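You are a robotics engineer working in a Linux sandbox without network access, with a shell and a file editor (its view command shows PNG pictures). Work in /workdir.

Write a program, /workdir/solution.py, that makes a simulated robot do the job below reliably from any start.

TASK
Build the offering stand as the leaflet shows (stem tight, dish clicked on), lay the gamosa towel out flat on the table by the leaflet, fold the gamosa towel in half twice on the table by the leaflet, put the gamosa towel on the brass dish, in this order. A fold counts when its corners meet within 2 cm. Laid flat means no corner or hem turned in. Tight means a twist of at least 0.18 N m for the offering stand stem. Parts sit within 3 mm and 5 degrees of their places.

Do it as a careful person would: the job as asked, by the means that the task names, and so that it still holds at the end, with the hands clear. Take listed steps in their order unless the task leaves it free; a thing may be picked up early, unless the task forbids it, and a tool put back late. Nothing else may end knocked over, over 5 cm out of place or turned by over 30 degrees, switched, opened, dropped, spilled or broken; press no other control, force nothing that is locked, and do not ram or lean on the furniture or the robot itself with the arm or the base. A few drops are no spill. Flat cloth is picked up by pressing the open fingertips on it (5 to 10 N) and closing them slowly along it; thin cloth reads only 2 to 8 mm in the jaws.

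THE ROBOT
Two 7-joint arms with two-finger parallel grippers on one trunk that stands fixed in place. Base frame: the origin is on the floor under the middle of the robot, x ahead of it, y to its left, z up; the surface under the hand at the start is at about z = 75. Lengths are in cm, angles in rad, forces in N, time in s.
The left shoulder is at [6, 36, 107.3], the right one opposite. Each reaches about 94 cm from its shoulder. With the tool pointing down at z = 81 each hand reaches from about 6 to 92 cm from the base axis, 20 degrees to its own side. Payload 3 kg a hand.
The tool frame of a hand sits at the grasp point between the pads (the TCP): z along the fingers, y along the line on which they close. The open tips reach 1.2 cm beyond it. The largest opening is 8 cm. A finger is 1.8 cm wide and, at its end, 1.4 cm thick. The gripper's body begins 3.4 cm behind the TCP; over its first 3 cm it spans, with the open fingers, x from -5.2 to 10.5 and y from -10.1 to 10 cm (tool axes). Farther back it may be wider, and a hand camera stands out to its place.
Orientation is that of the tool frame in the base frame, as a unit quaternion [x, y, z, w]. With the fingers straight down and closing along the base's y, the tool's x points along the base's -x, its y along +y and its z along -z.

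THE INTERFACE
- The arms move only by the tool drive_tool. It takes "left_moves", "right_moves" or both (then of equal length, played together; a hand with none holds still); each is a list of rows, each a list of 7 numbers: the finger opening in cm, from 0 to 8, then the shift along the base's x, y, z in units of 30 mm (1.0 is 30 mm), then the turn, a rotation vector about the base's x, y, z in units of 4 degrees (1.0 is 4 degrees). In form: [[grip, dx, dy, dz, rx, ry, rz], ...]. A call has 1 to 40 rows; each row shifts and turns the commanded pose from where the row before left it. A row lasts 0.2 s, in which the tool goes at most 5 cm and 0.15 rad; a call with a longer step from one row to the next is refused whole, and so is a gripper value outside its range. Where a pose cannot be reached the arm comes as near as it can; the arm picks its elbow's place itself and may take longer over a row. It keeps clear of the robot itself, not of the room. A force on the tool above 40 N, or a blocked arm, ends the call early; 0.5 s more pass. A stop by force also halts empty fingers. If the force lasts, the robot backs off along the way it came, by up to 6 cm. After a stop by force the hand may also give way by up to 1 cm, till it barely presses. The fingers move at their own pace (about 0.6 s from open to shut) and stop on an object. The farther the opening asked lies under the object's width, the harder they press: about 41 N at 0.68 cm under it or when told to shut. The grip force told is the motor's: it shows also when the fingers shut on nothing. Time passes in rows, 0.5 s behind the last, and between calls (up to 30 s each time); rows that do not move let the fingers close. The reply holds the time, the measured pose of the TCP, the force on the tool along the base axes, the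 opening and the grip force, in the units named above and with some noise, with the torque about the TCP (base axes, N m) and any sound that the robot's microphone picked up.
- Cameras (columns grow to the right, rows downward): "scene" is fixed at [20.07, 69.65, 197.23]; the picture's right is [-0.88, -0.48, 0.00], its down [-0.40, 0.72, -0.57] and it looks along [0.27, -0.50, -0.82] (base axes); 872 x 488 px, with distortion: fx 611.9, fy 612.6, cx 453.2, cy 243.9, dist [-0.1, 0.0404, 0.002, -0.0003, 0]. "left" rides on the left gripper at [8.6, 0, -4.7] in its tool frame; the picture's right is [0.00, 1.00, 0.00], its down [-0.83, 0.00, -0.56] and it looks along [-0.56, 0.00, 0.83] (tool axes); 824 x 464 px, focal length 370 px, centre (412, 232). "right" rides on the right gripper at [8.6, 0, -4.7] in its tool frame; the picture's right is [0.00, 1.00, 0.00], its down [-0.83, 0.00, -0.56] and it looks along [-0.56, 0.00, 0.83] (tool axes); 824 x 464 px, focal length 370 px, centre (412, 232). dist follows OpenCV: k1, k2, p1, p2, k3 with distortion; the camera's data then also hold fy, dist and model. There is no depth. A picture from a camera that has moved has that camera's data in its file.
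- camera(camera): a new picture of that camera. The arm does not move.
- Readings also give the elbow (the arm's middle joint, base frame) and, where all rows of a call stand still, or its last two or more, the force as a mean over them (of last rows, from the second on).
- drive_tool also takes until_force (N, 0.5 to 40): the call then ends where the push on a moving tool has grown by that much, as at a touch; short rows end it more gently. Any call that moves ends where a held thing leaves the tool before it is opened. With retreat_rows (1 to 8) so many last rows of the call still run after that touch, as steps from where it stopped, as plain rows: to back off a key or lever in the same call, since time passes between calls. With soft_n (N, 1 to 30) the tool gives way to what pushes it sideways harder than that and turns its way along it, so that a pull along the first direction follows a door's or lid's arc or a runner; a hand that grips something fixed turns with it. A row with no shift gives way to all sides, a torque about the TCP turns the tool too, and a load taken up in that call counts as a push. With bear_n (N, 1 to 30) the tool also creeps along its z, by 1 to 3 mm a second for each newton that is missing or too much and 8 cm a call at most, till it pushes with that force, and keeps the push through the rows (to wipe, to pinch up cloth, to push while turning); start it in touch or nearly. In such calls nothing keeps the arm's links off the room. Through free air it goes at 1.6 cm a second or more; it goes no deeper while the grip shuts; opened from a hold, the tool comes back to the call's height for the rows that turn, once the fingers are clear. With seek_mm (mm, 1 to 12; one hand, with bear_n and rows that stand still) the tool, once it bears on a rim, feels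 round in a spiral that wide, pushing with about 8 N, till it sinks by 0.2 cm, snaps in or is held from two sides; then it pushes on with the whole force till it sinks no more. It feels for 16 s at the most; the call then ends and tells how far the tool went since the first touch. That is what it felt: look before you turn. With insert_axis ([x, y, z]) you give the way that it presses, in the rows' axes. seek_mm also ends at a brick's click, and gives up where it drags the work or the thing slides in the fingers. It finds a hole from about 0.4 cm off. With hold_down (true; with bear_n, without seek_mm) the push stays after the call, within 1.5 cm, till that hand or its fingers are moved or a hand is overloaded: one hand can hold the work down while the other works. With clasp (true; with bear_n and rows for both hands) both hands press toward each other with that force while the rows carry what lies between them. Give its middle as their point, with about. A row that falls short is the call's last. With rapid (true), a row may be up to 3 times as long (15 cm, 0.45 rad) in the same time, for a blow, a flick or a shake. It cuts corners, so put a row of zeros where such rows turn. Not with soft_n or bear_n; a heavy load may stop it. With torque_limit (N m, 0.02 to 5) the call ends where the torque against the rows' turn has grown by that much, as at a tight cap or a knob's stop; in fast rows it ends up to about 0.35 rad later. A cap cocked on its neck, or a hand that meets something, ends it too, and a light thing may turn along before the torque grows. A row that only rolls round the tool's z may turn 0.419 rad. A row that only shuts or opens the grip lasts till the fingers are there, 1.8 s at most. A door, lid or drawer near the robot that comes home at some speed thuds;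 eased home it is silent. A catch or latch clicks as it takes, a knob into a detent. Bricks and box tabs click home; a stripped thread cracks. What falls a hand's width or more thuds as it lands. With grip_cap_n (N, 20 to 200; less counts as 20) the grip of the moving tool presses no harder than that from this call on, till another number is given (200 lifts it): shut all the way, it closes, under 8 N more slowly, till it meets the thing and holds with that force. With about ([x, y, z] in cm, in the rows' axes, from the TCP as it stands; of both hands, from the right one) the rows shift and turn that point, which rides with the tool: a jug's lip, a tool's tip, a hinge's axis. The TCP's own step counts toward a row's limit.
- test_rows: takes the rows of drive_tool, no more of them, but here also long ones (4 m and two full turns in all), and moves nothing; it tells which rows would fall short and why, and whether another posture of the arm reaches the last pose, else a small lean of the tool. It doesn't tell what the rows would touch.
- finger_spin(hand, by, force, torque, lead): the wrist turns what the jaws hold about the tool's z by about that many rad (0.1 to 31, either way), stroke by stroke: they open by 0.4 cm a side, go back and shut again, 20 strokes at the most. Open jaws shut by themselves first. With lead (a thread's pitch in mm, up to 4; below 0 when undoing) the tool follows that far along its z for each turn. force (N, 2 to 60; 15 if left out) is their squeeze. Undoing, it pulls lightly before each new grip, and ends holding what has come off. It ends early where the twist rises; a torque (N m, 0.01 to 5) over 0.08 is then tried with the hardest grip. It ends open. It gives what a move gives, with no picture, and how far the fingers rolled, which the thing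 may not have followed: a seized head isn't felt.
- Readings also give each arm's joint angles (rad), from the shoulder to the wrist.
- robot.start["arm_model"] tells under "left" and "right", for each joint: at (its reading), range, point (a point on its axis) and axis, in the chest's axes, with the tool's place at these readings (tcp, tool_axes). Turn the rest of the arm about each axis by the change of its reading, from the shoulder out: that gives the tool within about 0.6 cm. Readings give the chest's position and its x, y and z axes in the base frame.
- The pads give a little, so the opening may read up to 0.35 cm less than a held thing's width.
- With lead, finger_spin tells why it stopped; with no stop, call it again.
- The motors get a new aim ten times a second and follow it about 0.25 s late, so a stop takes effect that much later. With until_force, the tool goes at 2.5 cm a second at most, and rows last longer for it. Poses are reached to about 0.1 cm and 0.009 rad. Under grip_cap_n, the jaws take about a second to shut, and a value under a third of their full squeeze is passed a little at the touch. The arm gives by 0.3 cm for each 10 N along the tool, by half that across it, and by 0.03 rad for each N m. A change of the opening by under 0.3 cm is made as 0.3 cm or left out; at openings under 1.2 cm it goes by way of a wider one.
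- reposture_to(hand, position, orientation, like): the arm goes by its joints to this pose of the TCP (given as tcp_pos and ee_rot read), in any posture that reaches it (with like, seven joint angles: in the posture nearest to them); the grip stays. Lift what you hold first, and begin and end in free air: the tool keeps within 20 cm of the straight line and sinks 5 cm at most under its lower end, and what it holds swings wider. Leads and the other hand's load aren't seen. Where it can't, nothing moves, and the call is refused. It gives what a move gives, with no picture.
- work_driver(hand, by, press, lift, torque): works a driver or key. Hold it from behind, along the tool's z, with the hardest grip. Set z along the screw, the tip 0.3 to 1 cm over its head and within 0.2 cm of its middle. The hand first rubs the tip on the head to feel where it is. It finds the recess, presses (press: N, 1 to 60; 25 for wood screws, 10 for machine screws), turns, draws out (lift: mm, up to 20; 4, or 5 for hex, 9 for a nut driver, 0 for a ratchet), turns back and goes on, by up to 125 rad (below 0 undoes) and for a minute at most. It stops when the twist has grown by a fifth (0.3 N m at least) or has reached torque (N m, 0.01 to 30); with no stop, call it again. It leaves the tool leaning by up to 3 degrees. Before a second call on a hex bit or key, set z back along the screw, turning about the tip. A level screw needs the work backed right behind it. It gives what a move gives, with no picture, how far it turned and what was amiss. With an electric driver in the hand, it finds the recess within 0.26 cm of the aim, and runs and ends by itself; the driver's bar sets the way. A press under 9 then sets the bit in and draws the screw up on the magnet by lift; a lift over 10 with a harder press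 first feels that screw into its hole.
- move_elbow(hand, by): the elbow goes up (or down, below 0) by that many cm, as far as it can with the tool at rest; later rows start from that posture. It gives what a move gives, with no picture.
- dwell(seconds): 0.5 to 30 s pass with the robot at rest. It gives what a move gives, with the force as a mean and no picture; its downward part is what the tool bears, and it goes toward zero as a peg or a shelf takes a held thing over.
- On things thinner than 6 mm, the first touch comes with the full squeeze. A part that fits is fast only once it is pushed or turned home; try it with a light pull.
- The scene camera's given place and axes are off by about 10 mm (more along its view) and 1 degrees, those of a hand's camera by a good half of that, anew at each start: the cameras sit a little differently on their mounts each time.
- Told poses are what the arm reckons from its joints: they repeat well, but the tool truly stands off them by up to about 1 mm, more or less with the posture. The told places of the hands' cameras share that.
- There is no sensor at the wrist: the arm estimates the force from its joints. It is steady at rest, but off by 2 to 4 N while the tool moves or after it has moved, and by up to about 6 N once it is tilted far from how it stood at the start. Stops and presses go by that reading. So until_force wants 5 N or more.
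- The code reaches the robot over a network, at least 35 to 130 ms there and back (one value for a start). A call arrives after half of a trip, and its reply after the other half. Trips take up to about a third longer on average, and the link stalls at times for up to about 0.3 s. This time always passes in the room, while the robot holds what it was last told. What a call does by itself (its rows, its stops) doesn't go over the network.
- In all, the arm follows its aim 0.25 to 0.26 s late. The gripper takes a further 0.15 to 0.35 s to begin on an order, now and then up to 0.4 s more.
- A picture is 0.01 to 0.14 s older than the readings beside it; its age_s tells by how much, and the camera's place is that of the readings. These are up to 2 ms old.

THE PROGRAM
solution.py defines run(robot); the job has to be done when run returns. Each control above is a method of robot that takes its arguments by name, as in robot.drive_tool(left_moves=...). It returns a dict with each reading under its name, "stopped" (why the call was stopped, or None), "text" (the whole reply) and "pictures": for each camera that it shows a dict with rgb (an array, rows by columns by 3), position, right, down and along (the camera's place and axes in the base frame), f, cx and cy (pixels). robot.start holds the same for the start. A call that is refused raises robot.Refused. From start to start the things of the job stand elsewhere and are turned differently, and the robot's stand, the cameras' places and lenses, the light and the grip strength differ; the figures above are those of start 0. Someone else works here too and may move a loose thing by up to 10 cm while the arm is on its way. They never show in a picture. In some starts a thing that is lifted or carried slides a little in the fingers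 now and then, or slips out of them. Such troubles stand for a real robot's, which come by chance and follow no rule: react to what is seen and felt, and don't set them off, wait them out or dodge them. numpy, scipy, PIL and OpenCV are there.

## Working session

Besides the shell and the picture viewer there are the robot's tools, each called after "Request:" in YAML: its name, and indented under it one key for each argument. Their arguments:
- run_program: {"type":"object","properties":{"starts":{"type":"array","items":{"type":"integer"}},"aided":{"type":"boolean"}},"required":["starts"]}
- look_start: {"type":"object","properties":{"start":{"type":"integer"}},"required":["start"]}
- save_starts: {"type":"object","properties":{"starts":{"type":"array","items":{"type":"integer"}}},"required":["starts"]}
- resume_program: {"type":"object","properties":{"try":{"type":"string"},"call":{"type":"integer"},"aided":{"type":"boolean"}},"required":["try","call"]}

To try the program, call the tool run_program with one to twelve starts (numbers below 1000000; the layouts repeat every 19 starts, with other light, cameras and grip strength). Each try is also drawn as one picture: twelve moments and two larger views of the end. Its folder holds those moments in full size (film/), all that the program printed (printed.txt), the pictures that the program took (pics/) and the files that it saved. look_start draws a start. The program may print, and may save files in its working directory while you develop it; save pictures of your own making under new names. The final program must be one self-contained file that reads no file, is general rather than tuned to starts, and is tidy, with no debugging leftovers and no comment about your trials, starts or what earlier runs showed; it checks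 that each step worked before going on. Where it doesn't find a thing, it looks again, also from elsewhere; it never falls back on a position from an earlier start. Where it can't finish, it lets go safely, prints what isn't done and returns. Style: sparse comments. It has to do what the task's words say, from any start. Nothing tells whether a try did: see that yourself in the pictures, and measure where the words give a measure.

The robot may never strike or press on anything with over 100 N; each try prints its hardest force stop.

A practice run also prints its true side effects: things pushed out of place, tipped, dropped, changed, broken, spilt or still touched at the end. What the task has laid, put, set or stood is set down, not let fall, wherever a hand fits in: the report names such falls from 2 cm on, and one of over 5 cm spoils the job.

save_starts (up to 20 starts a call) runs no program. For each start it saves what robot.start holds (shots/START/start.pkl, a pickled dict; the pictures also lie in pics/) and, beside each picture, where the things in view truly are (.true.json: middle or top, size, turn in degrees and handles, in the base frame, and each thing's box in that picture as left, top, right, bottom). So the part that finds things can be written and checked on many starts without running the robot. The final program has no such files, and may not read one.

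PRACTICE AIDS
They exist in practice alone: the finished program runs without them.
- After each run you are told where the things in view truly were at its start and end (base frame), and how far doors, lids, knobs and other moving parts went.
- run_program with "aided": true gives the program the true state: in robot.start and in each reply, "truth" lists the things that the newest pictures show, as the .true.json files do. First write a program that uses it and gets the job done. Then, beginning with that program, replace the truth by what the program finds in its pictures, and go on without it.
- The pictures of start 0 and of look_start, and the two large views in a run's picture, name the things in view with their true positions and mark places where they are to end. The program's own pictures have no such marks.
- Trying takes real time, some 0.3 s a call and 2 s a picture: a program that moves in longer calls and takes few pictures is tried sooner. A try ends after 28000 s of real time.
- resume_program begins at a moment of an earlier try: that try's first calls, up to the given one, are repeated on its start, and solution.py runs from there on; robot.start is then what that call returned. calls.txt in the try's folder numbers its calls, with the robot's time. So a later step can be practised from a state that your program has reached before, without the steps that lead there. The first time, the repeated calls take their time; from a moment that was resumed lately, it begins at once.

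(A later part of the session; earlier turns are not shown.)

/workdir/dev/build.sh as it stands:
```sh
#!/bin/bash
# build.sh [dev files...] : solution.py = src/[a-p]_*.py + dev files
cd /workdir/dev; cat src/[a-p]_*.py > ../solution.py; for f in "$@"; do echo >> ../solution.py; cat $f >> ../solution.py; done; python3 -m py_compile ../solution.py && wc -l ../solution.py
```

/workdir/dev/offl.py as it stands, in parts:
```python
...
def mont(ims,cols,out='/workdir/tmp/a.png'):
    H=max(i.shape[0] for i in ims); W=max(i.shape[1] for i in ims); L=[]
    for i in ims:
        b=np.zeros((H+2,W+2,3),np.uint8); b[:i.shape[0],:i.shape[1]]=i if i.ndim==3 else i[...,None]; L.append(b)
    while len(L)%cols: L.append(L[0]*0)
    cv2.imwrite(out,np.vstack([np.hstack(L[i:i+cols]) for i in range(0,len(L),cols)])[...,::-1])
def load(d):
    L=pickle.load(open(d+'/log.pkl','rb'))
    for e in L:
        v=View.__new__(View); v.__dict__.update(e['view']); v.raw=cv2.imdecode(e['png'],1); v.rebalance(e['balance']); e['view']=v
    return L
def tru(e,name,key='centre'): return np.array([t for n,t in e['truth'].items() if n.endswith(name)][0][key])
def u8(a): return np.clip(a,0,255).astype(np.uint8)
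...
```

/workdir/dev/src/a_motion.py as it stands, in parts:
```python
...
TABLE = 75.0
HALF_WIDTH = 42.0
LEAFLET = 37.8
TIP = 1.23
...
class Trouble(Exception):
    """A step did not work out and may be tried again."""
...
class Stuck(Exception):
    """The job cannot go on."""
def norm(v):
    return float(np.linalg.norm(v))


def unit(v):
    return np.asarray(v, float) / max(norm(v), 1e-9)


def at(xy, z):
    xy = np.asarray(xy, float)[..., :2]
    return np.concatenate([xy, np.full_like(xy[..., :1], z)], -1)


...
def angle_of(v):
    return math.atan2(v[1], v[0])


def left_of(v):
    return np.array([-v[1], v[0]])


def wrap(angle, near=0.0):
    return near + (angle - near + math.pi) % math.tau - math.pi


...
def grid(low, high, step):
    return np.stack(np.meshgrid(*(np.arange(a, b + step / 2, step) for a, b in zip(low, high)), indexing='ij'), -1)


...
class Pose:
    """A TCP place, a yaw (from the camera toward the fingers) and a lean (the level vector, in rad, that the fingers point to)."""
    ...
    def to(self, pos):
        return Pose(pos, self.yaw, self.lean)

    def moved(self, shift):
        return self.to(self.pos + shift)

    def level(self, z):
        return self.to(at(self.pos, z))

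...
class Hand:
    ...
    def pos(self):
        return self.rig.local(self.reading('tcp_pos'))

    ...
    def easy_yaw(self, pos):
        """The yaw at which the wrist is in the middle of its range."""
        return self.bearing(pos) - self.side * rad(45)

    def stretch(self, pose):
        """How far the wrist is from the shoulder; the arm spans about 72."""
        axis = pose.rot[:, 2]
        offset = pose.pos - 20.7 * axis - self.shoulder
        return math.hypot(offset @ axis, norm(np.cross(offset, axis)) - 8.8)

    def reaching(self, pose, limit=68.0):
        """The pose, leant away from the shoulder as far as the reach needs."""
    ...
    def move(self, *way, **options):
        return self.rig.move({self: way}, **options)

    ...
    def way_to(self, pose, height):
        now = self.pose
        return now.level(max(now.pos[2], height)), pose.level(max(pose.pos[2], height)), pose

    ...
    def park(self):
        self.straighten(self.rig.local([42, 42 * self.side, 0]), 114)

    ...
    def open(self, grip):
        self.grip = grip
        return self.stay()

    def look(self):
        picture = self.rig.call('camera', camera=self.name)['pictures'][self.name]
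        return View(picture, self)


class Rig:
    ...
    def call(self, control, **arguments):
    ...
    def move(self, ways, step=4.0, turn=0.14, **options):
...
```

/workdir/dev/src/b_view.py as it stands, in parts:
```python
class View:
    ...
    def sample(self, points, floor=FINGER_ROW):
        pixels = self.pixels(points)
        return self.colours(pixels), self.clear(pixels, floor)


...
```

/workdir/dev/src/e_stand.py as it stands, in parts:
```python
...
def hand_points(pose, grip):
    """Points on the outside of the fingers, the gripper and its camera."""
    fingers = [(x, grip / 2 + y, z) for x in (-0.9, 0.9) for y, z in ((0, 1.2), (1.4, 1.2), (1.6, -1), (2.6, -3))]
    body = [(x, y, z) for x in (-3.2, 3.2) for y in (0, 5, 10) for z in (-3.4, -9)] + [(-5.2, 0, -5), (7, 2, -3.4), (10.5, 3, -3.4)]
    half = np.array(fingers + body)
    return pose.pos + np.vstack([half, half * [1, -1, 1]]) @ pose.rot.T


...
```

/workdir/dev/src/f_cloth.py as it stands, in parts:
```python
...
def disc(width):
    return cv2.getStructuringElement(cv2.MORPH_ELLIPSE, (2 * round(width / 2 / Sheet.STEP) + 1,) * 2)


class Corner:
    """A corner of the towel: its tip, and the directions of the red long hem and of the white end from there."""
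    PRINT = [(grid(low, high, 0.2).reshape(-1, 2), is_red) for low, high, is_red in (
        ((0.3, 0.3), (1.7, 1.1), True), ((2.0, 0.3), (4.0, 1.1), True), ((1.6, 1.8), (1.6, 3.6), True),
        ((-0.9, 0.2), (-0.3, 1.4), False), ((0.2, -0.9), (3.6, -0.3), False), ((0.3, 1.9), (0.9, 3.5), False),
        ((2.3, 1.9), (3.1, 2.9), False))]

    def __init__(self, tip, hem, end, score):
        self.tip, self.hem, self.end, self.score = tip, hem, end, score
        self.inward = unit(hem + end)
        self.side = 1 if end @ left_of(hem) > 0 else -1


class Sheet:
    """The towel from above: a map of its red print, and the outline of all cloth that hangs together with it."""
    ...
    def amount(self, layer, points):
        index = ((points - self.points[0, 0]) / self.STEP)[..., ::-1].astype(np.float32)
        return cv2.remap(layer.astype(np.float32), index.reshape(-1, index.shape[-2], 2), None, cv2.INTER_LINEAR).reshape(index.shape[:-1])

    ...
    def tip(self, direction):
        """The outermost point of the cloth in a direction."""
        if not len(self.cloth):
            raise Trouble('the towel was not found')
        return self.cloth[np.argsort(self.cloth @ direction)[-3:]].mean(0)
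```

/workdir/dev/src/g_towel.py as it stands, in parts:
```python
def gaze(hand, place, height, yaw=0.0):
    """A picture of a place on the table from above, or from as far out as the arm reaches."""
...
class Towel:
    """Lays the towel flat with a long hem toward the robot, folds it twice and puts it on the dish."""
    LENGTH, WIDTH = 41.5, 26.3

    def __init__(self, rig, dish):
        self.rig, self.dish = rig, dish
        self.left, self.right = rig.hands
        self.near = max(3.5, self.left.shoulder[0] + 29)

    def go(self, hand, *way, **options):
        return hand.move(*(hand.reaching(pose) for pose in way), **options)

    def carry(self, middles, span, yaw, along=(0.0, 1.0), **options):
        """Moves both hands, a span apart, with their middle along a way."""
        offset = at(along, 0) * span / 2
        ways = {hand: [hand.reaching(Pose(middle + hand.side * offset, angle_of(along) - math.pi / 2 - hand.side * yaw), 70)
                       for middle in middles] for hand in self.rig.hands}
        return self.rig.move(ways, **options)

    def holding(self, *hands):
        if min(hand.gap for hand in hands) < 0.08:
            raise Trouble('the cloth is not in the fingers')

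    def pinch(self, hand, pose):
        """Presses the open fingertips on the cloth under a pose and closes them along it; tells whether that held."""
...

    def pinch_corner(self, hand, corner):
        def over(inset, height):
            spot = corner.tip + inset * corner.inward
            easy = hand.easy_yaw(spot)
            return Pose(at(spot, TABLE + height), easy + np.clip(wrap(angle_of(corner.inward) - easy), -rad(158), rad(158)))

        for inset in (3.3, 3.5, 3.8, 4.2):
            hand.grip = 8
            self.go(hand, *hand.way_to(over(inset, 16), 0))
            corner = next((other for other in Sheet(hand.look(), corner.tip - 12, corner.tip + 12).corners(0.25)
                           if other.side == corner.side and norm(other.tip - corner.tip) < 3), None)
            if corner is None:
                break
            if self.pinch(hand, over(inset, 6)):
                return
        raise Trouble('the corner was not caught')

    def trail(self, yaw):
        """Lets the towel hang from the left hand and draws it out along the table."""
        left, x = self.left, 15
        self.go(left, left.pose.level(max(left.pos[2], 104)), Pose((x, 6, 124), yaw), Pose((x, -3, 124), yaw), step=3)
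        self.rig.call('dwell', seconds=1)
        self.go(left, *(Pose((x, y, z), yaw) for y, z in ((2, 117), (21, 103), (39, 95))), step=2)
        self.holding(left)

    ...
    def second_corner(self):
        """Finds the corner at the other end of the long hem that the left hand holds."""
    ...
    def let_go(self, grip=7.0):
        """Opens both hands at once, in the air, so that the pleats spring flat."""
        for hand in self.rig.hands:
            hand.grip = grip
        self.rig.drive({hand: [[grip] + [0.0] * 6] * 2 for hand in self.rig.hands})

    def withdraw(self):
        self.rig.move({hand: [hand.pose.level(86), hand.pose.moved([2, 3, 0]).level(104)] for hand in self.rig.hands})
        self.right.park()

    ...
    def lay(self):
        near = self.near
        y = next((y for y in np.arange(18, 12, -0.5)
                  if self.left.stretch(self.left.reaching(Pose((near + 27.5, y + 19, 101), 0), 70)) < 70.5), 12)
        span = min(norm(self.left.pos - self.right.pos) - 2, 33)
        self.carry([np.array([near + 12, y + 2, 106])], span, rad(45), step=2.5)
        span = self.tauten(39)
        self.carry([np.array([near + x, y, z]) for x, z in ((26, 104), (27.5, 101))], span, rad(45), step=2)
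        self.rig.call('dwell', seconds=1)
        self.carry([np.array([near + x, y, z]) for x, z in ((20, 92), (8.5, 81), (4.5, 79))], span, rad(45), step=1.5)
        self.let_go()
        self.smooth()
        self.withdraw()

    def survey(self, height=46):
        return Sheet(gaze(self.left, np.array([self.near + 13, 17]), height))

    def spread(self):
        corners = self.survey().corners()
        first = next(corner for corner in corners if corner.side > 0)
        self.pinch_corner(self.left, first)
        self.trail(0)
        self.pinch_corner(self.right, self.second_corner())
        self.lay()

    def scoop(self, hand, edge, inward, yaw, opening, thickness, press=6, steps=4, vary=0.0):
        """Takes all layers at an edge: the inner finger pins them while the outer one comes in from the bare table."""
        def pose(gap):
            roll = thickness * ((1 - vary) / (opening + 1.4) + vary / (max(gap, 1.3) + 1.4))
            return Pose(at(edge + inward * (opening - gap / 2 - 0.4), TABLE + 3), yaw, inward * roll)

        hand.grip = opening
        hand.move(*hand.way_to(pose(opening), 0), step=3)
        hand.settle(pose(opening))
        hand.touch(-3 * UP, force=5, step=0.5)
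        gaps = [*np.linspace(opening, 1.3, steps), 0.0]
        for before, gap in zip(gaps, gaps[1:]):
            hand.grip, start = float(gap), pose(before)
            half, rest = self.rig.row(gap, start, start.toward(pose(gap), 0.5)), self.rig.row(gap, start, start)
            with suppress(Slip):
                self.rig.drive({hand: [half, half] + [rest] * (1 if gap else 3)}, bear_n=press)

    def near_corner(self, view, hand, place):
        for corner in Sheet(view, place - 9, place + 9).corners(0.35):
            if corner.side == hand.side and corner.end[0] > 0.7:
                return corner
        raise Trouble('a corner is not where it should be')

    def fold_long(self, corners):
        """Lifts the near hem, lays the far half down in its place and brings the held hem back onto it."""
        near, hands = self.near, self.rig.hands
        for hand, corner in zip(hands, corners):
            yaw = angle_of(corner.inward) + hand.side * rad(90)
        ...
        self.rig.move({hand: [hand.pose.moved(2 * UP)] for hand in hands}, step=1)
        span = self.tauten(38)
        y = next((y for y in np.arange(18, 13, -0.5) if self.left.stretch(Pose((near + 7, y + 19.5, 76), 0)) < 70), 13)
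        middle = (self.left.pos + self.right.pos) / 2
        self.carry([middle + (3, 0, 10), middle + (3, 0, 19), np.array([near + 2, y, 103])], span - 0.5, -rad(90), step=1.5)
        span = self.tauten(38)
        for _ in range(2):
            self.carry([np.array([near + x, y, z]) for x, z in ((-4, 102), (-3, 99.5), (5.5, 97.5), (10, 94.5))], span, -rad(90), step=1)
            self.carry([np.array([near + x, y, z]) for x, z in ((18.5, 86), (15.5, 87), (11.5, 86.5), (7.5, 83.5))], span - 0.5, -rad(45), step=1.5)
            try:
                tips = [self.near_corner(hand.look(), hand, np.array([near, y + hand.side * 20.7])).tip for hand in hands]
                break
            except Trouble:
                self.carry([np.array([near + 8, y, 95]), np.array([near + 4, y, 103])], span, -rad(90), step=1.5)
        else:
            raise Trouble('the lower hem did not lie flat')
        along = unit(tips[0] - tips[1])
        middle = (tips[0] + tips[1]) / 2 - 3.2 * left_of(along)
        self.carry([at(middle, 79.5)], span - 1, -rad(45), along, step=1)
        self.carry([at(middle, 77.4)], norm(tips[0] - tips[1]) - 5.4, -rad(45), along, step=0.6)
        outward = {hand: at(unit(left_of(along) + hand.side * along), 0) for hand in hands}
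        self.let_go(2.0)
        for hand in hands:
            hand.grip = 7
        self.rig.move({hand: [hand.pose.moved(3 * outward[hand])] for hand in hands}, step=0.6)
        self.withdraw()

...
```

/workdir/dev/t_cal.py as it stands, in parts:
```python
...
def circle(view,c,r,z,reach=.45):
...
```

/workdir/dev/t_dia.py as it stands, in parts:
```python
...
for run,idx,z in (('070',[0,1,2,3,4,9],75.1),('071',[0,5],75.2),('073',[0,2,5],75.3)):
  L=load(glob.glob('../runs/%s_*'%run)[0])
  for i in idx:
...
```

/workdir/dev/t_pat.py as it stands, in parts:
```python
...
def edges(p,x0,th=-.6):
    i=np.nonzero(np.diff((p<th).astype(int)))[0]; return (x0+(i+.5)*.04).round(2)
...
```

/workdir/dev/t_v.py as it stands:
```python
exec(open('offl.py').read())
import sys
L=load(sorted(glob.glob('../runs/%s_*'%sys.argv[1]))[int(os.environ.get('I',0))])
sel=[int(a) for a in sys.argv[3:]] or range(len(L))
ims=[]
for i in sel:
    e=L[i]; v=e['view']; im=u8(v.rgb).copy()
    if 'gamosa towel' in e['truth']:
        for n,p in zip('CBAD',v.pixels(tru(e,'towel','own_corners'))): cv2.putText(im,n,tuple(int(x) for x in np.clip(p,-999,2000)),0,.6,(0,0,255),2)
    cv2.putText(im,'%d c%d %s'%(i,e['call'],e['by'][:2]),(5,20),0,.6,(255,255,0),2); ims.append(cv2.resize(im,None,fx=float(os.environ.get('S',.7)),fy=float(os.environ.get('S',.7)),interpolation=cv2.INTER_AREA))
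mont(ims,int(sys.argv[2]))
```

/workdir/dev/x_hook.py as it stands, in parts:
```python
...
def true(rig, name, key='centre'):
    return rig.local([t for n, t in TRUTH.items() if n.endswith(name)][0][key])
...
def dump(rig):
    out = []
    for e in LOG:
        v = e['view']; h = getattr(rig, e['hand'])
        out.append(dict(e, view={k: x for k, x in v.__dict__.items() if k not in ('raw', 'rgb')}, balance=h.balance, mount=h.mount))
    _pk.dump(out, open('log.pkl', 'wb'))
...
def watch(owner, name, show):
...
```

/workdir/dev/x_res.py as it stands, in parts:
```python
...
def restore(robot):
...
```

```bash
cd /workdir/dev; cp src/g_towel.py /workdir/tmp/g_towel_v073.py; python3 - <<'E'
import re
s=open('src/f_cloth.py').read()
s=s.replace('''        return self.cloth[np.argsort(self.cloth @ direction)[-3:]].mean(0)
''','''        return self.cloth[np.argsort(self.cloth @ direction)[-3:]].mean(0)

    def stack(self, hem, end):
        """At a stack of corners: the tip of their common outline, and that of the top layer, told by its first diamond."""
        axes, tip = np.array([hem, end]), self.tip(-hem - end)
        offsets = (self.cloth - tip) @ axes.T
        outer = tip + np.percentile(offsets[(offsets < 2.5).all(1)], 3, axis=0) @ axes
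        spots = grid((3, 2.3), (7.5, 6.5), 0.1).reshape(-1, 2)
        marks = self.amount(self.diamonds, outer + spots @ axes)
        if marks.max() < 0.3:
            raise Trouble('the top corner does not lie flat')
        return outer, outer + np.maximum(spots[marks.argmax()] - Corner.DIAMOND, 0) @ axes
''')
s=s.replace('''    PRINT = [''','''    DIAMOND = np.array([4.3, 4.1])
    PRINT = [''')
open('src/f_cloth.py','w').write(s)

s=open('src/g_towel.py').read()
a=s.index('    def pinch_corner'); b=s.index('    def trail')
s=s[:a]+'''    def fits(self, hand, pose):
        """Whether a hand can work under a pose: within reach, on the table and clear of the leaflet and the dish."""
        pose = pose.level(TABLE + TIP)
        points = hand_points(pose, 5)
        return (pose.pos[0] > 2.5 and abs(pose.pos[1]) < HALF_WIDTH - 2.5 and 20 < hand.stretch(pose) < 71
                and (points[:, 0] < LEAFLET - 1 + 0.3 * (points[:, 2] - TABLE)).all()
                and np.linalg.norm(points[:, :2] - self.dish, axis=1).min() > 17.5)

    def over(self, hand, corner, inset=3.3, height=6):
        spot = corner.tip + inset * corner.inward
        easy = hand.easy_yaw(spot)
        return Pose(at(spot, TABLE + height), easy + np.clip(wrap(angle_of(corner.inward) - easy), -rad(158), rad(158)))

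    def pinch_corner(self, hand, corner):
        for inset in (3.3, 3.5, 3.8, 4.2):
            hand.grip = 8
            self.go(hand, *hand.way_to(self.over(hand, corner, inset, 16), 0))
            corner = next((other for other in Sheet(hand.look(), corner.tip - 12, corner.tip + 12).corners(0.25)
                           if other.side == corner.side and norm(other.tip - corner.tip) < 3), None)
            if corner is None:
                break
            if self.pinch(hand, self.over(hand, corner, inset)):
                return
        raise Trouble('the corner was not caught')

'''+s[b:]
a=s.index('    def survey'); b=s.index('    def scoop')
s=s[:a]+'''    def drop_off(self, *hands):
        """Sets down what the hands hold, away from the table's edges."""
        middle = np.mean([hand.pos for hand in hands], 0)
        shift = at(np.clip(middle[:2], (12, 4), (22, 32)), 80) - middle
        self.rig.move({hand: [hand.reaching(hand.pose.moved(shift))] for hand in hands}, step=2)
        self.let_go()

    def take_anywhere(self, hand, sheet, level, usable):
        """Pinches the towel as far out as is usable."""
        spots = sheet.points[cv2.erode(sheet.mask.astype(np.uint8), disc(5)) > 0][::30]
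        poses = [Pose(at(spot, level + 8), hand.easy_yaw(spot) + rad(45) * hand.side) for spot in spots]
        poses = sorted(filter(usable, poses), key=lambda pose: -norm(pose.pos[:2] - sheet.cloth.mean(0)))
        for pose in poses[:40:10]:
            self.go(hand, *hand.way_to(pose, level + 14))
            if self.pinch(hand, pose):
                return True
        return False

    def fetch(self):
        """Brings the towel back from the dish or from the right side of the table."""
        hand = self.right
        self.left.park()
        view = gaze(hand, self.dish + [-6, 8], 50)
        if not (self.take_anywhere(hand, Sheet(view, self.dish - 17, self.dish + 17, self.DISH_FLOOR + 0.4), self.DISH_FLOOR,
                                   lambda pose: norm(pose.pos[:2] - self.dish) < 9.5)
                or self.take_anywhere(hand, Sheet(view, (-2, -HALF_WIDTH), (LEAFLET, 20)), TABLE, lambda pose: self.fits(hand, pose))):
            raise Trouble('the towel was not found within reach')
        self.go(hand, hand.pose.level(hand.pos[2] + 22), Pose((15, 8, 112), 0), step=2)
        self.drop_off(hand)
        hand.park()

    def shuffle(self, sheet, corners):
        """Draws the towel out anew, so that other corners may show."""
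        if corners:
            self.pinch_corner(self.left, corners[0])
        elif not self.take_anywhere(self.left, sheet, TABLE, lambda pose: self.fits(self.left, pose)):
            return self.fetch()
        self.trail(rad(70))
        self.drop_off(self.left)

    def unfurl(self, sheet, corners):
        """Takes the two corners of a long hem and lays the towel out by them, if a corner offers itself."""
        lefts, rights = ([corner for corner in corners if self.fits(hand, self.over(hand, corner))] for hand in self.rig.hands)
        firsts = [corner for corner in lefts if corner.side > 0]
        pairs = [(a, b) for a in firsts for b in rights if b.side < 0 and 28 < a.tip[1] - b.tip[1] < 43
                 and min(a.hem @ unit(b.tip - a.tip), b.hem @ unit(a.tip - b.tip)) > 0.8]
        if pairs:
            for hand, corner in zip(self.rig.hands, pairs[0]):
                self.pinch_corner(hand, corner)
        elif firsts:
            self.pinch_corner(self.left, firsts[0])
            self.trail(0)
            self.pinch_corner(self.right, self.second_corner())
        else:
            return self.shuffle(sheet, lefts)
        self.lay()

    def flat_corners(self, sheet, corners):
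        """The two near corners, if the towel lies flat with a long hem toward the robot."""
        quad = [corner for direction in ((-1, 1), (-1, -1), (1, -1), (1, 1)) for corner in corners
                if norm(corner.tip - sheet.tip(direction)) < 1.5]
        if len(quad) == 4:
            tips, inner = (np.array([corner.tip + inset * corner.inward for corner in quad]) for inset in (0, 2))
            sides = np.roll(tips, -1, 0) - tips
            if (abs(np.linalg.norm(sides, axis=1) - [self.LENGTH, self.WIDTH] * 2).max() < 1.5 and abs(sides[0, 0]) < 6
                    and sheet.amount(sheet.mask, np.linspace(inner, np.roll(inner, -1, 0), 40)).min() > 0.5):
                return quad[:2]

    def spread(self):
        for _ in range(10):
            try:
                sheet = Sheet(gaze(self.left, np.array([self.near + 13, 17]), 46))
                corners = sheet.corners()
                near = self.flat_corners(sheet, corners)
                if near:
                    return near
                self.unfurl(sheet, corners)
            except Trouble as trouble:
                print(f'Could not lay the towel flat: {trouble}.')
                self.recover()
        raise Stuck('lay the towel flat')

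    def recover(self):
        holders = [hand for hand in self.rig.hands if hand.grip == 0 and hand.gap > 0.08]
        if self.right in holders and norm(self.right.pos[:2] - self.dish) < 20:
            self.go(self.right, self.right.pose.to(at(self.dish, self.DISH_FLOOR + 4)), step=2)
        elif holders and max(hand.pos[2] for hand in holders) > TABLE + 6:
            self.drop_off(*holders)
        self.let_go()
        for hand in self.rig.hands[::-1]:
            hand.park()

'''+s[b:]
s=s.replace("LENGTH, WIDTH = 41.5, 26.3","LENGTH, WIDTH = 41.2, 26.3\n    DISH_FLOOR = 91.55")
a=s.index("            self.carry([np.array([near + x, y, z]) for x, z in ((18.5, 86)"); b=s.index("            try:\n                tips = [self.near_corner")
s=s[:a]+"            self.carry([np.array([near + x, y, z]) for x, z in ((20.5, 84), (18.5, 83), (13, 82.5), (9.5, 82))], span - 0.5, -rad(45), step=1.5)\n"+s[b:]
s=s.replace('''        middle = (tips[0] + tips[1]) / 2 - 3.2 * left_of(along)
        self.carry([at(middle, 79.5)], span - 1, -rad(45), along, step=1)
        self.carry([at(middle, 77.4)], norm(tips[0] - tips[1]) - 5.4, -rad(45), along, step=0.6)
''','''        middle = (tips[0] + tips[1]) / 2 - 3.8 * left_of(along)
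        self.carry([at(middle, 77.4)], norm(tips[0] - tips[1]) - 4.6, -rad(45), along, step=0.6)
''')
a=s.index("        self.withdraw()\n\n    def fold_short")
s=s[:a]+'''        self.withdraw()
        return tips

    def pairs(self, lower):
        """A look at the strip, and the tips of the top and the lower layer at its left and its right end."""
        sheet = Sheet(gaze(self.left, np.mean(lower, 0) + [6, 0], 30), z=TABLE + 0.25)
        along = unit(lower[0] - lower[1])
        ends = []
        for side, tip in zip((1, -1), lower):
            axes = np.array([-side * along, -left_of(along)])
            outer, top = sheet.stack(*axes)
            ends.append([top, outer + np.where(axes @ (top - outer) > 0.6, 0, np.maximum(axes @ (tip - outer), 0)) @ axes])
        return sheet, np.array(ends)

    def fold_short(self, sheet, ends):
        """Turns the left end over onto the right one, and rolls the held hem out with the rear finger."""
        hand, (left, right) = self.left, ends.mean(1)
        along = unit(left - right)
        inward = -left_of(along)
        yaw = angle_of(inward)
        edge, tip = sheet.edge(left + 5.2 * inward, along), sheet.tip((-1, -1))
        self.scoop(hand, edge, -along, yaw, 4.0, 0.22, 8, 4, 0.7)
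        start, goal = hand.pos[:2], right + 5.2 * inward + (5.0 - (edge - left) @ along) * along

        def arc(parts):
            return [Pose(at(start + (goal - start) * (1 - math.cos(part * math.pi)) / 2, 77.2 + 13 * math.sin(part * math.pi)), yaw) for part in parts]

        hand.move(*arc(np.linspace(0.1, 0.6, 6)), step=1.5)
        self.holding(hand)
        dragged = Sheet(hand.look(), tip - 4, tip + 4, TABLE + 0.2).tip((-1, -1)) - tip
        goal = goal + dragged
        hand.move(*arc(np.linspace(0.7, 1, 4)), step=1)
        self.holding(hand)
        hand.open(2)
        hand.grip = 5.5
        hand.move(hand.pose.moved(at(-8 * along, 0)), step=0.6)
        hand.move(hand.pose.level(84))
        return ends[1] + dragged, along

    def offer(self, place):
        """Takes the packet by its open end and trails it down onto the dish."""
        hand = self.right
        self.left.park()
        sheet = Sheet(gaze(hand, place, 28), place - 16, place + 16, TABLE + 0.4)
        tip = sheet.tip((-1, -1))
        along = unit(sheet.tip((-1, 1)) - tip)
        inward = -left_of(along)
        self.scoop(hand, sheet.edge(tip + 5 * inward, -along), along, angle_of(inward), 5.5, 0.34, 8, 5, 0.7)
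        start = hand.pose
        self.go(hand, *(start.to(at(start.pos[:2] + along * ahead, z)) for ahead, z in ((3, 90), (6, 98), (6, 116))), step=2)
        over = self.dish - [1.6, 0]
        self.go(hand, Pose(at(over + [0, 11], 115), 0), step=2)
        self.rig.call('dwell', seconds=1)
        self.go(hand, *(Pose(at(over + [0, y], z), 0) for y, z in ((11, 112), (8, 109), (1, 102), (-4.5, 96), (-6, 94.3))), step=1.2)
        self.holding(hand)
        hand.open(2)
        hand.grip = 6
        hand.move(hand.pose.moved([0, -2.5, 0]), step=0.6)
        hand.move(hand.pose.level(104))
        return Sheet(gaze(hand, self.dish, 45), self.dish - 17, self.dish + 17, self.DISH_FLOOR + 0.4)
'''
open('src/g_towel.py','w').write(s)
E
cat > x_tow.py <<'E'
def corners_true(rig):
    return true(rig, 'towel', 'own_corners')
def tw(rig, tag=''):
    rig.call('camera', camera='scene'); t = TRUTH['gamosa towel']; k = corners_true(rig)
    d = np.linalg.norm(k[:, None] - k[None], axis=2); d2 = np.linalg.norm(k[:, None, :2] - k[None, :, :2], axis=2)
    x = ' SPREAD %.1f/%.1f' % (d2.max(), d.max()) if d.max() < 9 else ' PAIRS %.1f %.1f' % tuple(np.sort(d[np.triu_indices(4, 1)])[:2]) if np.sort(d[np.triu_indices(4, 1)])[1] < 5 else ''
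    print('\n W%d' % CALLS[0], tag, str(k.round(1).tolist()).replace(', ', ',').replace('],[', ' ').strip('[]'), t['lies_open'], t['top_z'], x, end=' '); return k
watch(Towel, 'tauten', lambda r, t, *a: 'T%.1f f%.1f' % (r, (t.right.force - t.left.force)[1] / 2))
watch(Sheet, 'corners', lambda r, *a: '<' + ' '.join('%.1f,%.1f%s%d:%.2f' % (*c.tip, '?RL'[c.side], math.degrees(angle_of(c.inward)), c.score) for c in r) + '>')
watch(Sheet, 'stack', lambda r, *a: 'out%.1f,%.1f top%.1f,%.1f' % (*r[0], *r[1]))
for name in ('trail', 'turn_out', 'lay', 'fold_long', 'fold_short', 'offer', 'drop_off'):
    watch(Towel, name, lambda r, t, *a, name=name: tw(t.rig, name) is None)
watch(Towel, 'pinch', lambda r, t, h, *a: 'p%.2f' % h.gap)
watch(Towel, 'scoop', lambda r, t, h, *a: 's%.2f' % h.gap)
watch(Towel, 'pairs', lambda r, t, *a: 'ends ' + str(r[1].round(1).tolist()))
E
cat > x_e1.py <<'E'
def run(robot):
    rig, dish = restore(robot); t = Towel(rig, dish)
    try:
        near = t.spread()
        sheet, ends = t.pairs(t.fold_long(near))
        lower, along = t.fold_short(sheet, ends)
        place = lower.mean(0) + 10 * along - 6.5 * left_of(along)
        s = Sheet(gaze(t.left, place, 28), place - 16, place + 16, TABLE + .45); print(lower)
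        with suppress(Trouble): s.stack(along, -left_of(along))
        s = t.offer(place)
        s.stack(np.array([0, 1.]), np.array([1., 0]))
    except Trouble as e: print('TROUBLE', e); tw(rig)
    finally: dump(rig)
E
./build.sh x_hook.py x_res.py x_tow.py x_e1.py
```

```text
1546 ../solution.py
```

Request:
resume_program:
  try: "061_start100"
  call: 262
  aided: true

```text
start 100: the program ran to its end; ended at 577 s after 86 calls; force stops 0; side effects: none; picture: runs/074_start100/film.png
truly, at the start (base frame, cm): offering stand foot middle [61.0, -39.9, 80.3], turned -91.0 degrees; petal ring middle [43.5, -27.0, 75.6], turned 20.0 degrees; silver collar middle [43.2, -37.3, 76.0], turned -3.0 degrees; offering stand stem middle [45.6, -47.0, 77.5], turned -105.0 degrees; brass dish middle [59.0, -14.0, 76.7], turned -90.0 degrees; gamosa towel middle [52.5, 16.8, 76.9], its own corners [[46.2, 20.7, 76.1], [46.1, 7.8, 78.3], [55.0, 2.1, 76.1], [58.4, 21.9, 75.1]], 28% lying open; table by the leaflet top [59.5, -10.0, 75.0], turned -90.0 degrees; brass dish top [59.0, -14.0, 76.5], turned -90.0 degrees
truly, at the end (base frame, cm): offering stand foot middle [61.0, -40.3, 80.3], turned -83.0 degrees; brass dish middle [61.0, -40.3, 91.7], turned -123.0 degrees; gamosa towel middle [60.6, -40.2, 92.6], its own corners [[63.4, -37.5, 91.7], [54.1, -50.0, 92.7], [56.8, -47.3, 93.3], [55.2, -49.4, 91.8]], 25% lying open; table by the leaflet top [59.5, -10.0, 75.0], turned -90.0 degrees; brass dish top [61.0, -40.3, 91.5], turned -123.0 degrees
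<2.4,-3.0L37:0.93 3.8,38.5R-43:0.92 30.1,36.9L-137:0.85 28.9,-4.2R135:0.83> <4.1,38.4R-43:0.77> s0.22 <2.5,-3.2L38:0.93> s0.27 T38.2 f6.2 T38.0 f1.3 <6.6,39.6R-45:0.85> <4.5,-2.0L42:0.89> 
 W42 fold_long 4.5,-1.6,75.3 6.6,39.7,75.1 7.4,39.1,75.3 6.0,-0.4,75.3 0.51 76.6  PAIRS 1.0 1.9 out6.6,40.1 top6.8,40.1 out4.5,-1.8 top5.0,-1.4 ends [[[6.8, 40.1], [6.6, 39.6]], [[5.0, -1.4], [4.6, -1.8]]] s0.38 
 W60 fold_short 4.0,-4.9,75.1 4.9,-3.7,77.4 7.6,-1.9,75.7 5.5,-3.7,75.3 0.27 77.8  SPREAD 4.7/4.7 [[ 5.04 -1.37]
 [ 4.6  -1.74]]
out4.1,-4.9 top4.1,-4.8 
  !call 74 it slipped out of the fingers [('r', [9.3, -0.5, 76.7], 1.3)]
s0.61 
 W85 offer 25.9,-28.0,91.7 16.6,-40.5,92.7 19.3,-37.8,93.3 17.7,-39.9,91.8 0.25 94.2  PAIRS 1.5 3.0 out16.5,-41.4 top16.5,-41.4
```

```bash
cd /workdir/dev; S=.5 python3 t_v.py 074 3
```

```text
(no output)
```

View /workdir/tmp/a.png

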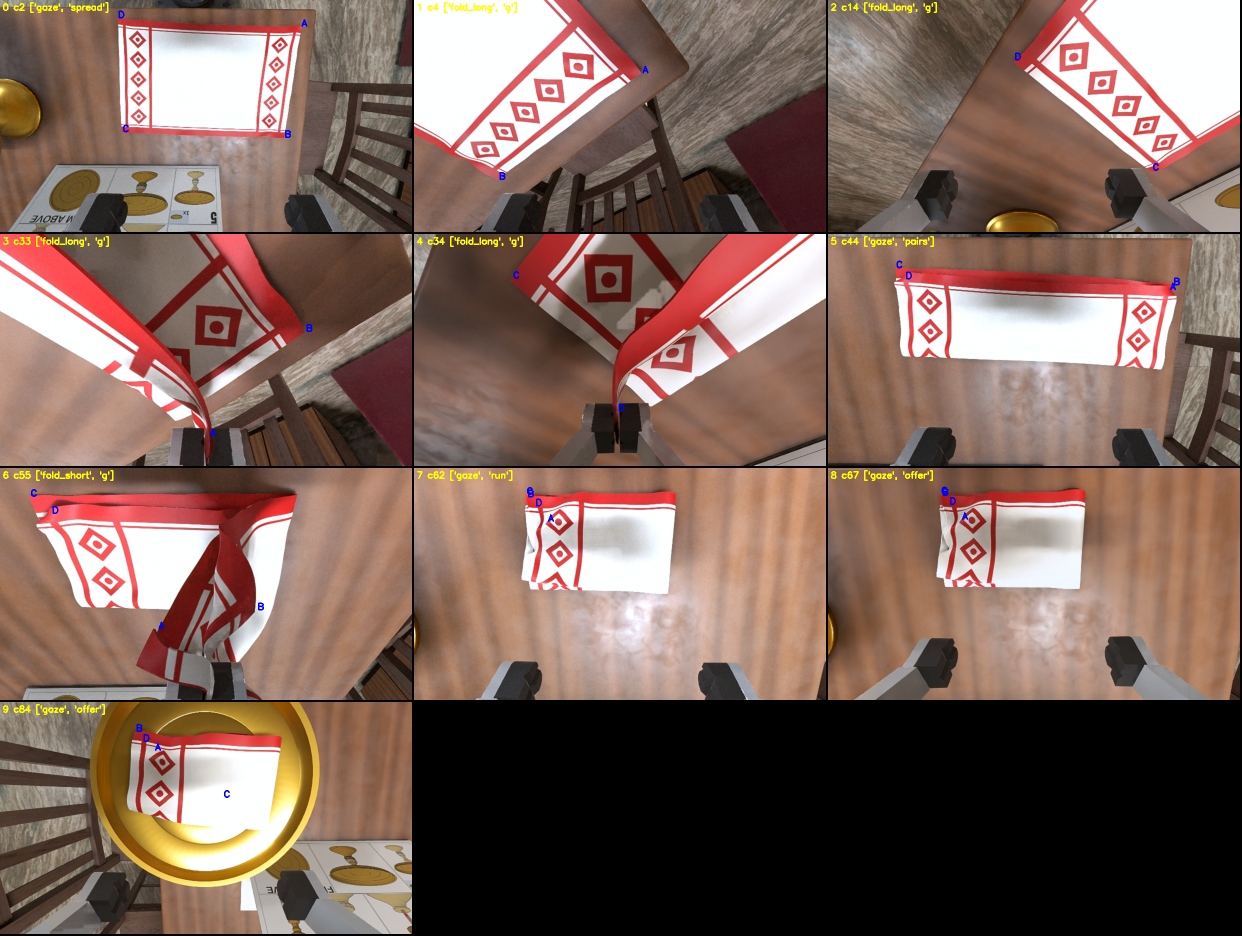

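```bash
cd /workdir/dev; cat > t_z.py <<'E'
exec(open('offl.py').read())
# t_z.py RUN cols idx:x0,y0,x1,y1,z ...
L=load(sorted(glob.glob('../runs/%s_*'%sys.argv[1]))[int(os.environ.get('I',0))]); ims=[]; st=float(os.environ.get('ST',.05))
for a in sys.argv[3:]:
    i,b=a.split(':'); x0,y0,x1,y1,z=map(float,b.split(',')); e=L[int(i)]
    P=grid((x0,y0),(x1,y1),st); c,ok=e['view'].sample(at(P,z),464); im=u8(255*(c/255)**2.2).copy()
    for n,p in zip('CBAD',tru(e,'towel','own_corners')):
        q=tuple(int(v) for v in ((p[:2]-(x0,y0))/st)[::-1]); cv2.circle(im,q,2,(0,0,255),-1); cv2.putText(im,n,q,0,.5,(0,200,255),1)
    ims.append(im)
mont(ims,int(sys.argv[2]))
E
python3 t_z.py 074 1 5:2,-5,22,43,75.25; grep -h "" ../runs/044*/printed.txt ../runs/035*/printed.txt ../runs/027*/printed.txt | cut -c1-300 | head -40
```

```text
   SPREAD 2.13 [[-0.7, -0.1, -0.5], [0.6, 0.5, 0.7], [0.2, -1.2, 0.0], [-0.0, 0.9, -0.2]]
(3.5, 5) 76.48 0.41
   SPREAD 2.56 [[-0.1, 0.0, -0.2], [-0.3, -0.2, 0.4], [1.1, -0.9, -0.2], [-0.6, 1.0, 0.0]]
(3.5, 3) 76.47 0.48
   SPREAD 2.48 [[0.7, -0.2, -0.1], [-0.6, -0.4, 0.2], [0.8, -0.6, -0.0], [-0.9, 1.2, 0.1]]
(6, 5) 76.61 0.67
   SPREAD 2.55 [[0.6, -0.2, -0.1], [-0.9, 0.5, 0.0], [1.0, -1.2, -0.1], [-0.5, 0.8, 0.0]]
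(3.5, 8) 76.5 0.52
   SPREAD 2.67 [[0.3, 0.1, -0.3], [-1.3, 0.7, -0.1], [0.9, -0.8, 0.1], [0.2, 0.1, 0.2]]
   -> stopped in row 2 (left hand): the force on the tool passed its limit a left [56.83, -6.99, 86.37] gap 5.48
   -> stopped in row 3 (left hand): the force on the tool passed its limit a left [57.04, -7.29, 84.45] gap 5.48
(6, 3) 83.72 0.0
   SPREAD 2.67 [[0.3, 0.1, -0.3], [-1.3, 0.7, -0.1], [0.9, -0.8, 0.1], [0.2, 0.1, 0.2]]
   W [[49.3, -3.7, 75.1], [50.6, -3.1, 76.2], [50.2, -4.8, 75.6], [50.0, -2.7, 75.3]] 0.26 top 78.6
   SPREAD 2.13 [[-0.7, -0.1, -0.5], [0.6, 0.5, 0.7], [0.2, -1.2, 0.0], [-0.0, 0.9, -0.2]]
   -> stopped in row 6 (right hand): the force on the tool changed by as muc right [53.53, -2.56, 76.51] gap 5.51
   #  | [53.52, 0.05, 76.68] [1.6, -0.5, 5.3] [-0.06, 0.05, 0.03] 0.44 9.9 {'clock': 450.1}
   W [[50.1, -0.5, 78.7], [49.5, -0.2, 80.4], [51.9, -2.0, 78.6], [50.4, 0.5, 78.9]] 0.22 top 81.1
   SPREAD 3.50 [[-0.4, 0.1, -0.5], [-1.0, 0.4, 1.2], [1.4, -1.4, -0.6], [-0.1, 1.0, -0.2]]
   W [[50.0, 5.2, 103.7], [49.6, 7.0, 105.7], [52.0, 3.9, 104.2], [50.5, 6.6, 104.0]] 0.08 top 105.8
   SPREAD 4.20 [[-0.5, -0.5, -0.7], [-0.9, 1.3, 1.3], [1.5, -1.8, -0.2], [-0.0, 0.9, -0.4]]
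   W [[58.7, -22.8, 116.7], [58.3, -21.1, 118.7], [60.7, -24.1, 117.2], [59.2, -21.4, 117.0]] 0.07 top 118.9
   SPREAD 4.12 [[-0.5, -0.4, -0.7], [-0.9, 1.2, 1.3], [1.5, -1.8, -0.2], [-0.0, 1.0, -0.4]]
   W [[58.8, -19.6, 113.8], [58.4, -18.0, 115.7], [60.8, -21.0, 114.2], [59.4, -18.3, 114.1]] 0.07 top 115.9
   SPREAD 4.12 [[-0.6, -0.4, -0.6], [-1.0, 1.2, 1.3], [1.4, -1.8, -0.2], [0.0, 0.9, -0.3]]
   W [[58.9, -23.8, 108.7], [58.5, -22.2, 110.7], [60.9, -25.1, 109.2], [59.5, -22.4, 109.0]] 0.1 top 110.8
   SPREAD 4.05 [[-0.6, -0.4, -0.7], [-1.0, 1.2, 1.3], [1.4, -1.7, -0.2], [0.0, 1.0, -0.4]]
   W [[58.9, -30.7, 101.8], [58.4, -29.3, 103.7], [60.9, -32.2, 102.2], [59.5, -29.4, 102.0]] 0.16 top 104.0
   SPREAD 4.11 [[-0.5, -0.3, -0.6], [-1.0, 1.1, 1.3], [1.5, -1.8, -0.2], [0.1, 1.0, -0.4]]
   W [[59.0, -36.2, 96.1], [58.4, -35.4, 97.8], [60.8, -37.6, 96.1], [59.1, -35.9, 96.5]] 0.22 top 97.8
   SPREAD 3.67 [[-0.3, 0.1, -0.5], [-0.9, 0.9, 1.2], [1.5, -1.3, -0.5], [-0.2, 0.4, -0.1]]
   W [[59.1, -38.9, 93.9], [58.7, -39.0, 95.3], [60.9, -40.0, 93.8], [59.1, -38.9, 94.1]] 0.23 top 95.4
   SPREAD 2.84 [[-0.4, 0.3, -0.4], [-0.8, 0.2, 1.0], [1.4, -0.8, -0.5], [-0.4, 0.3, -0.2]]
   W [[57.8, -40.4, 92.3], [58.4, -41.5, 92.2], [59.5, -42.8, 91.7], [57.8, -40.4, 92.5]] 0.26 top 94.9
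   SPREAD 3.05 [[-0.6, 0.9, 0.1], [0.0, -0.2, 0.0], [1.1, -1.5, -0.5], [-0.6, 0.9, 0.3]]
   W [[57.8, -40.4, 92.3], [58.4, -41.5, 92.2], [59.5, -42.8, 91.7], [57.8, -40.4, 92.5]] 0.26 top 94.9
   SPREAD 3.05 [[-0.6, 0.9, 0.1], [0.0, -0.2, 0.0], [1.1, -1.5, -0.5], [-0.6, 0.9, 0.3]]
   W [[49.3, -4.7, 75.5], [50.8, 36.9, 75.1], [50.9, 36.3, 76.1], [50.9, -4.4, 75.3]] 0.52 top 76.9
   -> stopped in row 6 (left hand): the force on the tool changed by as much left [52.66, 35.05, 76.36] gap 7.51
   #  | [52.69, 35.02, 76.32] [-3.4, 0.7, 7.6] [-0.14, 0.08, -0.03] 4.77 0.5 {'clock': 401.4}
```

View /workdir/tmp/a.png

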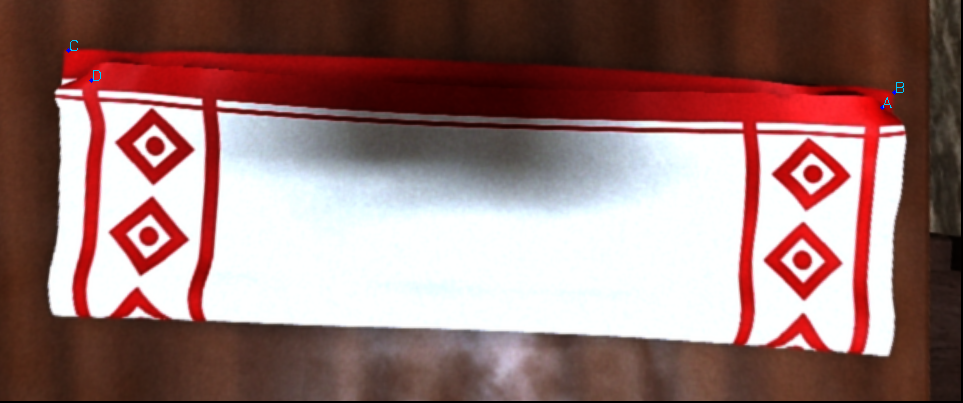

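```bash
cd /workdir/dev
sed -n '290,325p' ../runs/074_start100/calls.txt | cut -c1-170; cat x_e2.py
```

```text
290 469.7 s drive_tool
291 470.5 s drive_tool
292 471.4 s drive_tool
293 476.3 s drive_tool
294 482.0 s drive_tool
295 486.4 s drive_tool
296 486.5 s camera
297 486.9 s camera
298 489.8 s drive_tool
299 491.7 s drive_tool
300 493.3 s drive_tool
301 495.5 s drive_tool
302 495.6 s test_rows
303 496.9 s drive_tool
304 501.9 s reposture_to
305 502.1 s camera
306 504.6 s drive_tool
307 504.8 s camera
308 507.4 s drive_tool
309 508.3 s drive_tool
310 509.1 s drive_tool
311 509.9 s drive_tool
312 511.6 s drive_tool
313 512.8 s drive_tool
314 514.0 s drive_tool
315 515.5 s drive_tool
316 517.2 s drive_tool
317 522.4 s drive_tool
318 522.5 s camera
319 527.2 s drive_tool
320 528.5 s drive_tool
321 531.9 s drive_tool
322 533.1 s drive_tool
323 533.2 s camera
324 535.0 s drive_tool
325 535.1 s camera
def near_tips(s): return sorted([c.tip for c in s.corners(.4) if c.end[0] > .7], key=lambda p: -p[1])
def oscoop(t, hand, start, inward, yaw, w, roll, pre, n=4):
    pose = lambda gap: Pose(at(start + inward * (w - gap / 2), TABLE + 3), yaw, inward * rad(roll))
    hand.grip = w; hand.move(pose(w), step=3); hand.settle(pose(w)); hand.touch(-3 * UP, force=5, step=0.5)
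    if pre: hand.stay(3, bear_n=6)
    print('z', hand.pos, hand.force)
    gaps = [*np.linspace(w, 1.3, n), 0.0]
    for before, gap in zip(gaps, gaps[1:]):
        hand.grip = float(gap)
        t.rig.drive({hand: [t.rig.row(gap, pose(before), pose(before).toward(pose(gap), 0.5))] * 2 + [[float(gap)] + [0.0] * 6] * (1 if gap else 3)}, bear_n=6)
        print(hand.pos, hand.gap, hand.force, end=''); hand.look(); print(corners_true(t.rig).round(1).tolist())
def run(robot):
    rig, dish = restore(robot); t = Towel(rig, dish); VERB[0] = 0
    try:
        corners = near_tips(t.survey()); along = unit(corners[0] - corners[1]); inward = -left_of(along); tw(rig)
        for c, w, ins in ((-.4, 3.6, 4),):
          for i, hand in enumerate(rig.hands):
            tip = corners[i]
            yaw, inset = angle_of(inward) - hand.side * rad(90), -hand.side * ins * along
            hand.grip = 8
            hand.move(*hand.way_to(Pose(at(tip + inset + inward, TABLE + 14), yaw), 0))
            view = hand.look(); corners[i] = tip = t.near_corner(view, hand, tip)
            e = Sheet(view, tip - 9, tip + 9).edge(tip + inset, -inward); print('\ntip', tip, 'edge', e)
            oscoop(t, hand, e + c * inward, inward, yaw, w, .7, False)
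        rig.move({h: [h.pose.moved(2 * UP)] for h in rig.hands}, step=1); rig.left.look(); rig.right.look(); tw(rig)
    except Trouble as e: print('TROUBLE', e); tw(rig)
    finally: dump(rig)
```

```bash
cd /workdir/dev; cat > x_e1.py <<'E'
Z, INS, SP, LEAN = 78.6, 3.3, 4.6, 0
def run(robot):
    rig, dish = restore(robot); t = Towel(rig, dish); hands = rig.hands
    try:
        tips = [t.near_corner(hand.look(), hand, np.array([t.near, 18 + hand.side * 20.7])).tip for hand in hands]
        along = unit(tips[0] - tips[1]); middle = (tips[0] + tips[1]) / 2 - INS * left_of(along)
        print([(h.pos, h.force) for h in hands])
        t.carry([at(middle, Z)], norm(tips[0] - tips[1]) - SP, -rad(45), along, step=0.6)
        print([(h.pos, h.force) for h in hands]); tw(rig, 'pre')
        t.let_go(7)
        tw(rig, 'post')
        for h in hands: h.look()
        rig.move({h: [h.pose.level(84)] for h in hands})
        for h in hands: h.look()
    except Trouble as e: print('TROUBLE', e); tw(rig)
    finally: dump(rig)
E
./build.sh x_hook.py x_res.py x_tow.py x_e1.py
```

```text
1549 ../solution.py
```

Request:
resume_program:
  try: "074_start100"
  call: 297
  aided: true

```text
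start 100: the program ran to its end; ended at 495 s after 12 calls; force stops 0; side effects: none; picture: runs/075_start100/film.png
truly, at the start (base frame, cm): offering stand foot middle [61.0, -39.9, 80.3], turned -91.0 degrees; petal ring middle [43.5, -27.0, 75.6], turned 20.0 degrees; silver collar middle [43.2, -37.3, 76.0], turned -3.0 degrees; offering stand stem middle [45.6, -47.0, 77.5], turned -105.0 degrees; brass dish middle [59.0, -14.0, 76.7], turned -90.0 degrees; gamosa towel middle [52.5, 16.8, 76.9], its own corners [[46.2, 20.7, 76.1], [46.1, 7.8, 78.3], [55.0, 2.1, 76.1], [58.4, 21.9, 75.1]], 28% lying open; table by the leaflet top [59.5, -10.0, 75.0], turned -90.0 degrees; brass dish top [59.0, -14.0, 76.5], turned -90.0 degrees
truly, at the end (base frame, cm): offering stand foot middle [61.0, -40.3, 80.3], turned -83.0 degrees; brass dish middle [61.0, -40.3, 91.7], turned -123.0 degrees; gamosa towel middle [49.0, 9.4, 75.2], its own corners [[41.9, -11.1, 75.2], [43.9, 30.1, 75.1], [44.0, 29.8, 75.3], [43.0, -10.0, 75.3]], 51% lying open; table by the leaflet top [59.5, -10.0, 75.0], turned -90.0 degrees; brass dish top [61.0, -40.3, 91.5], turned -123.0 degrees; offering stand leaflet middle [85.0, -10.0, 88.3], turned -90.0 degrees
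<6.6,39.4R-45:0.88> <4.5,-2.0L42:0.88> [(array([12.93, 36.78, 82.05]), array([ 0.9, -2.7,  1.5])), (array([12.92, -0.86, 82.04]), array([ 2.5, -0.1, -1.6]))]
[(array([ 9.75, 37.  , 78.64]), array([ 0.9, -1.5,  1.3])), (array([ 7.96,  0.16, 78.69]), array([1.4, 0.4, 0.3]))]

 W4 pre 4.4,-1.5,75.4 6.4,39.5,75.1 9.5,36.9,77.7 7.7,0.4,78.0 0.5 79.1  PAIRS 4.6 4.8 
 W6 post 4.4,-1.6,75.2 6.4,39.6,75.1 6.5,39.3,75.3 5.5,-0.5,75.3 0.51 76.6  PAIRS 0.4 1.6
```

```bash
cd /workdir/dev; S=.6 python3 t_v.py 075 2
```

```text
(no output)
```

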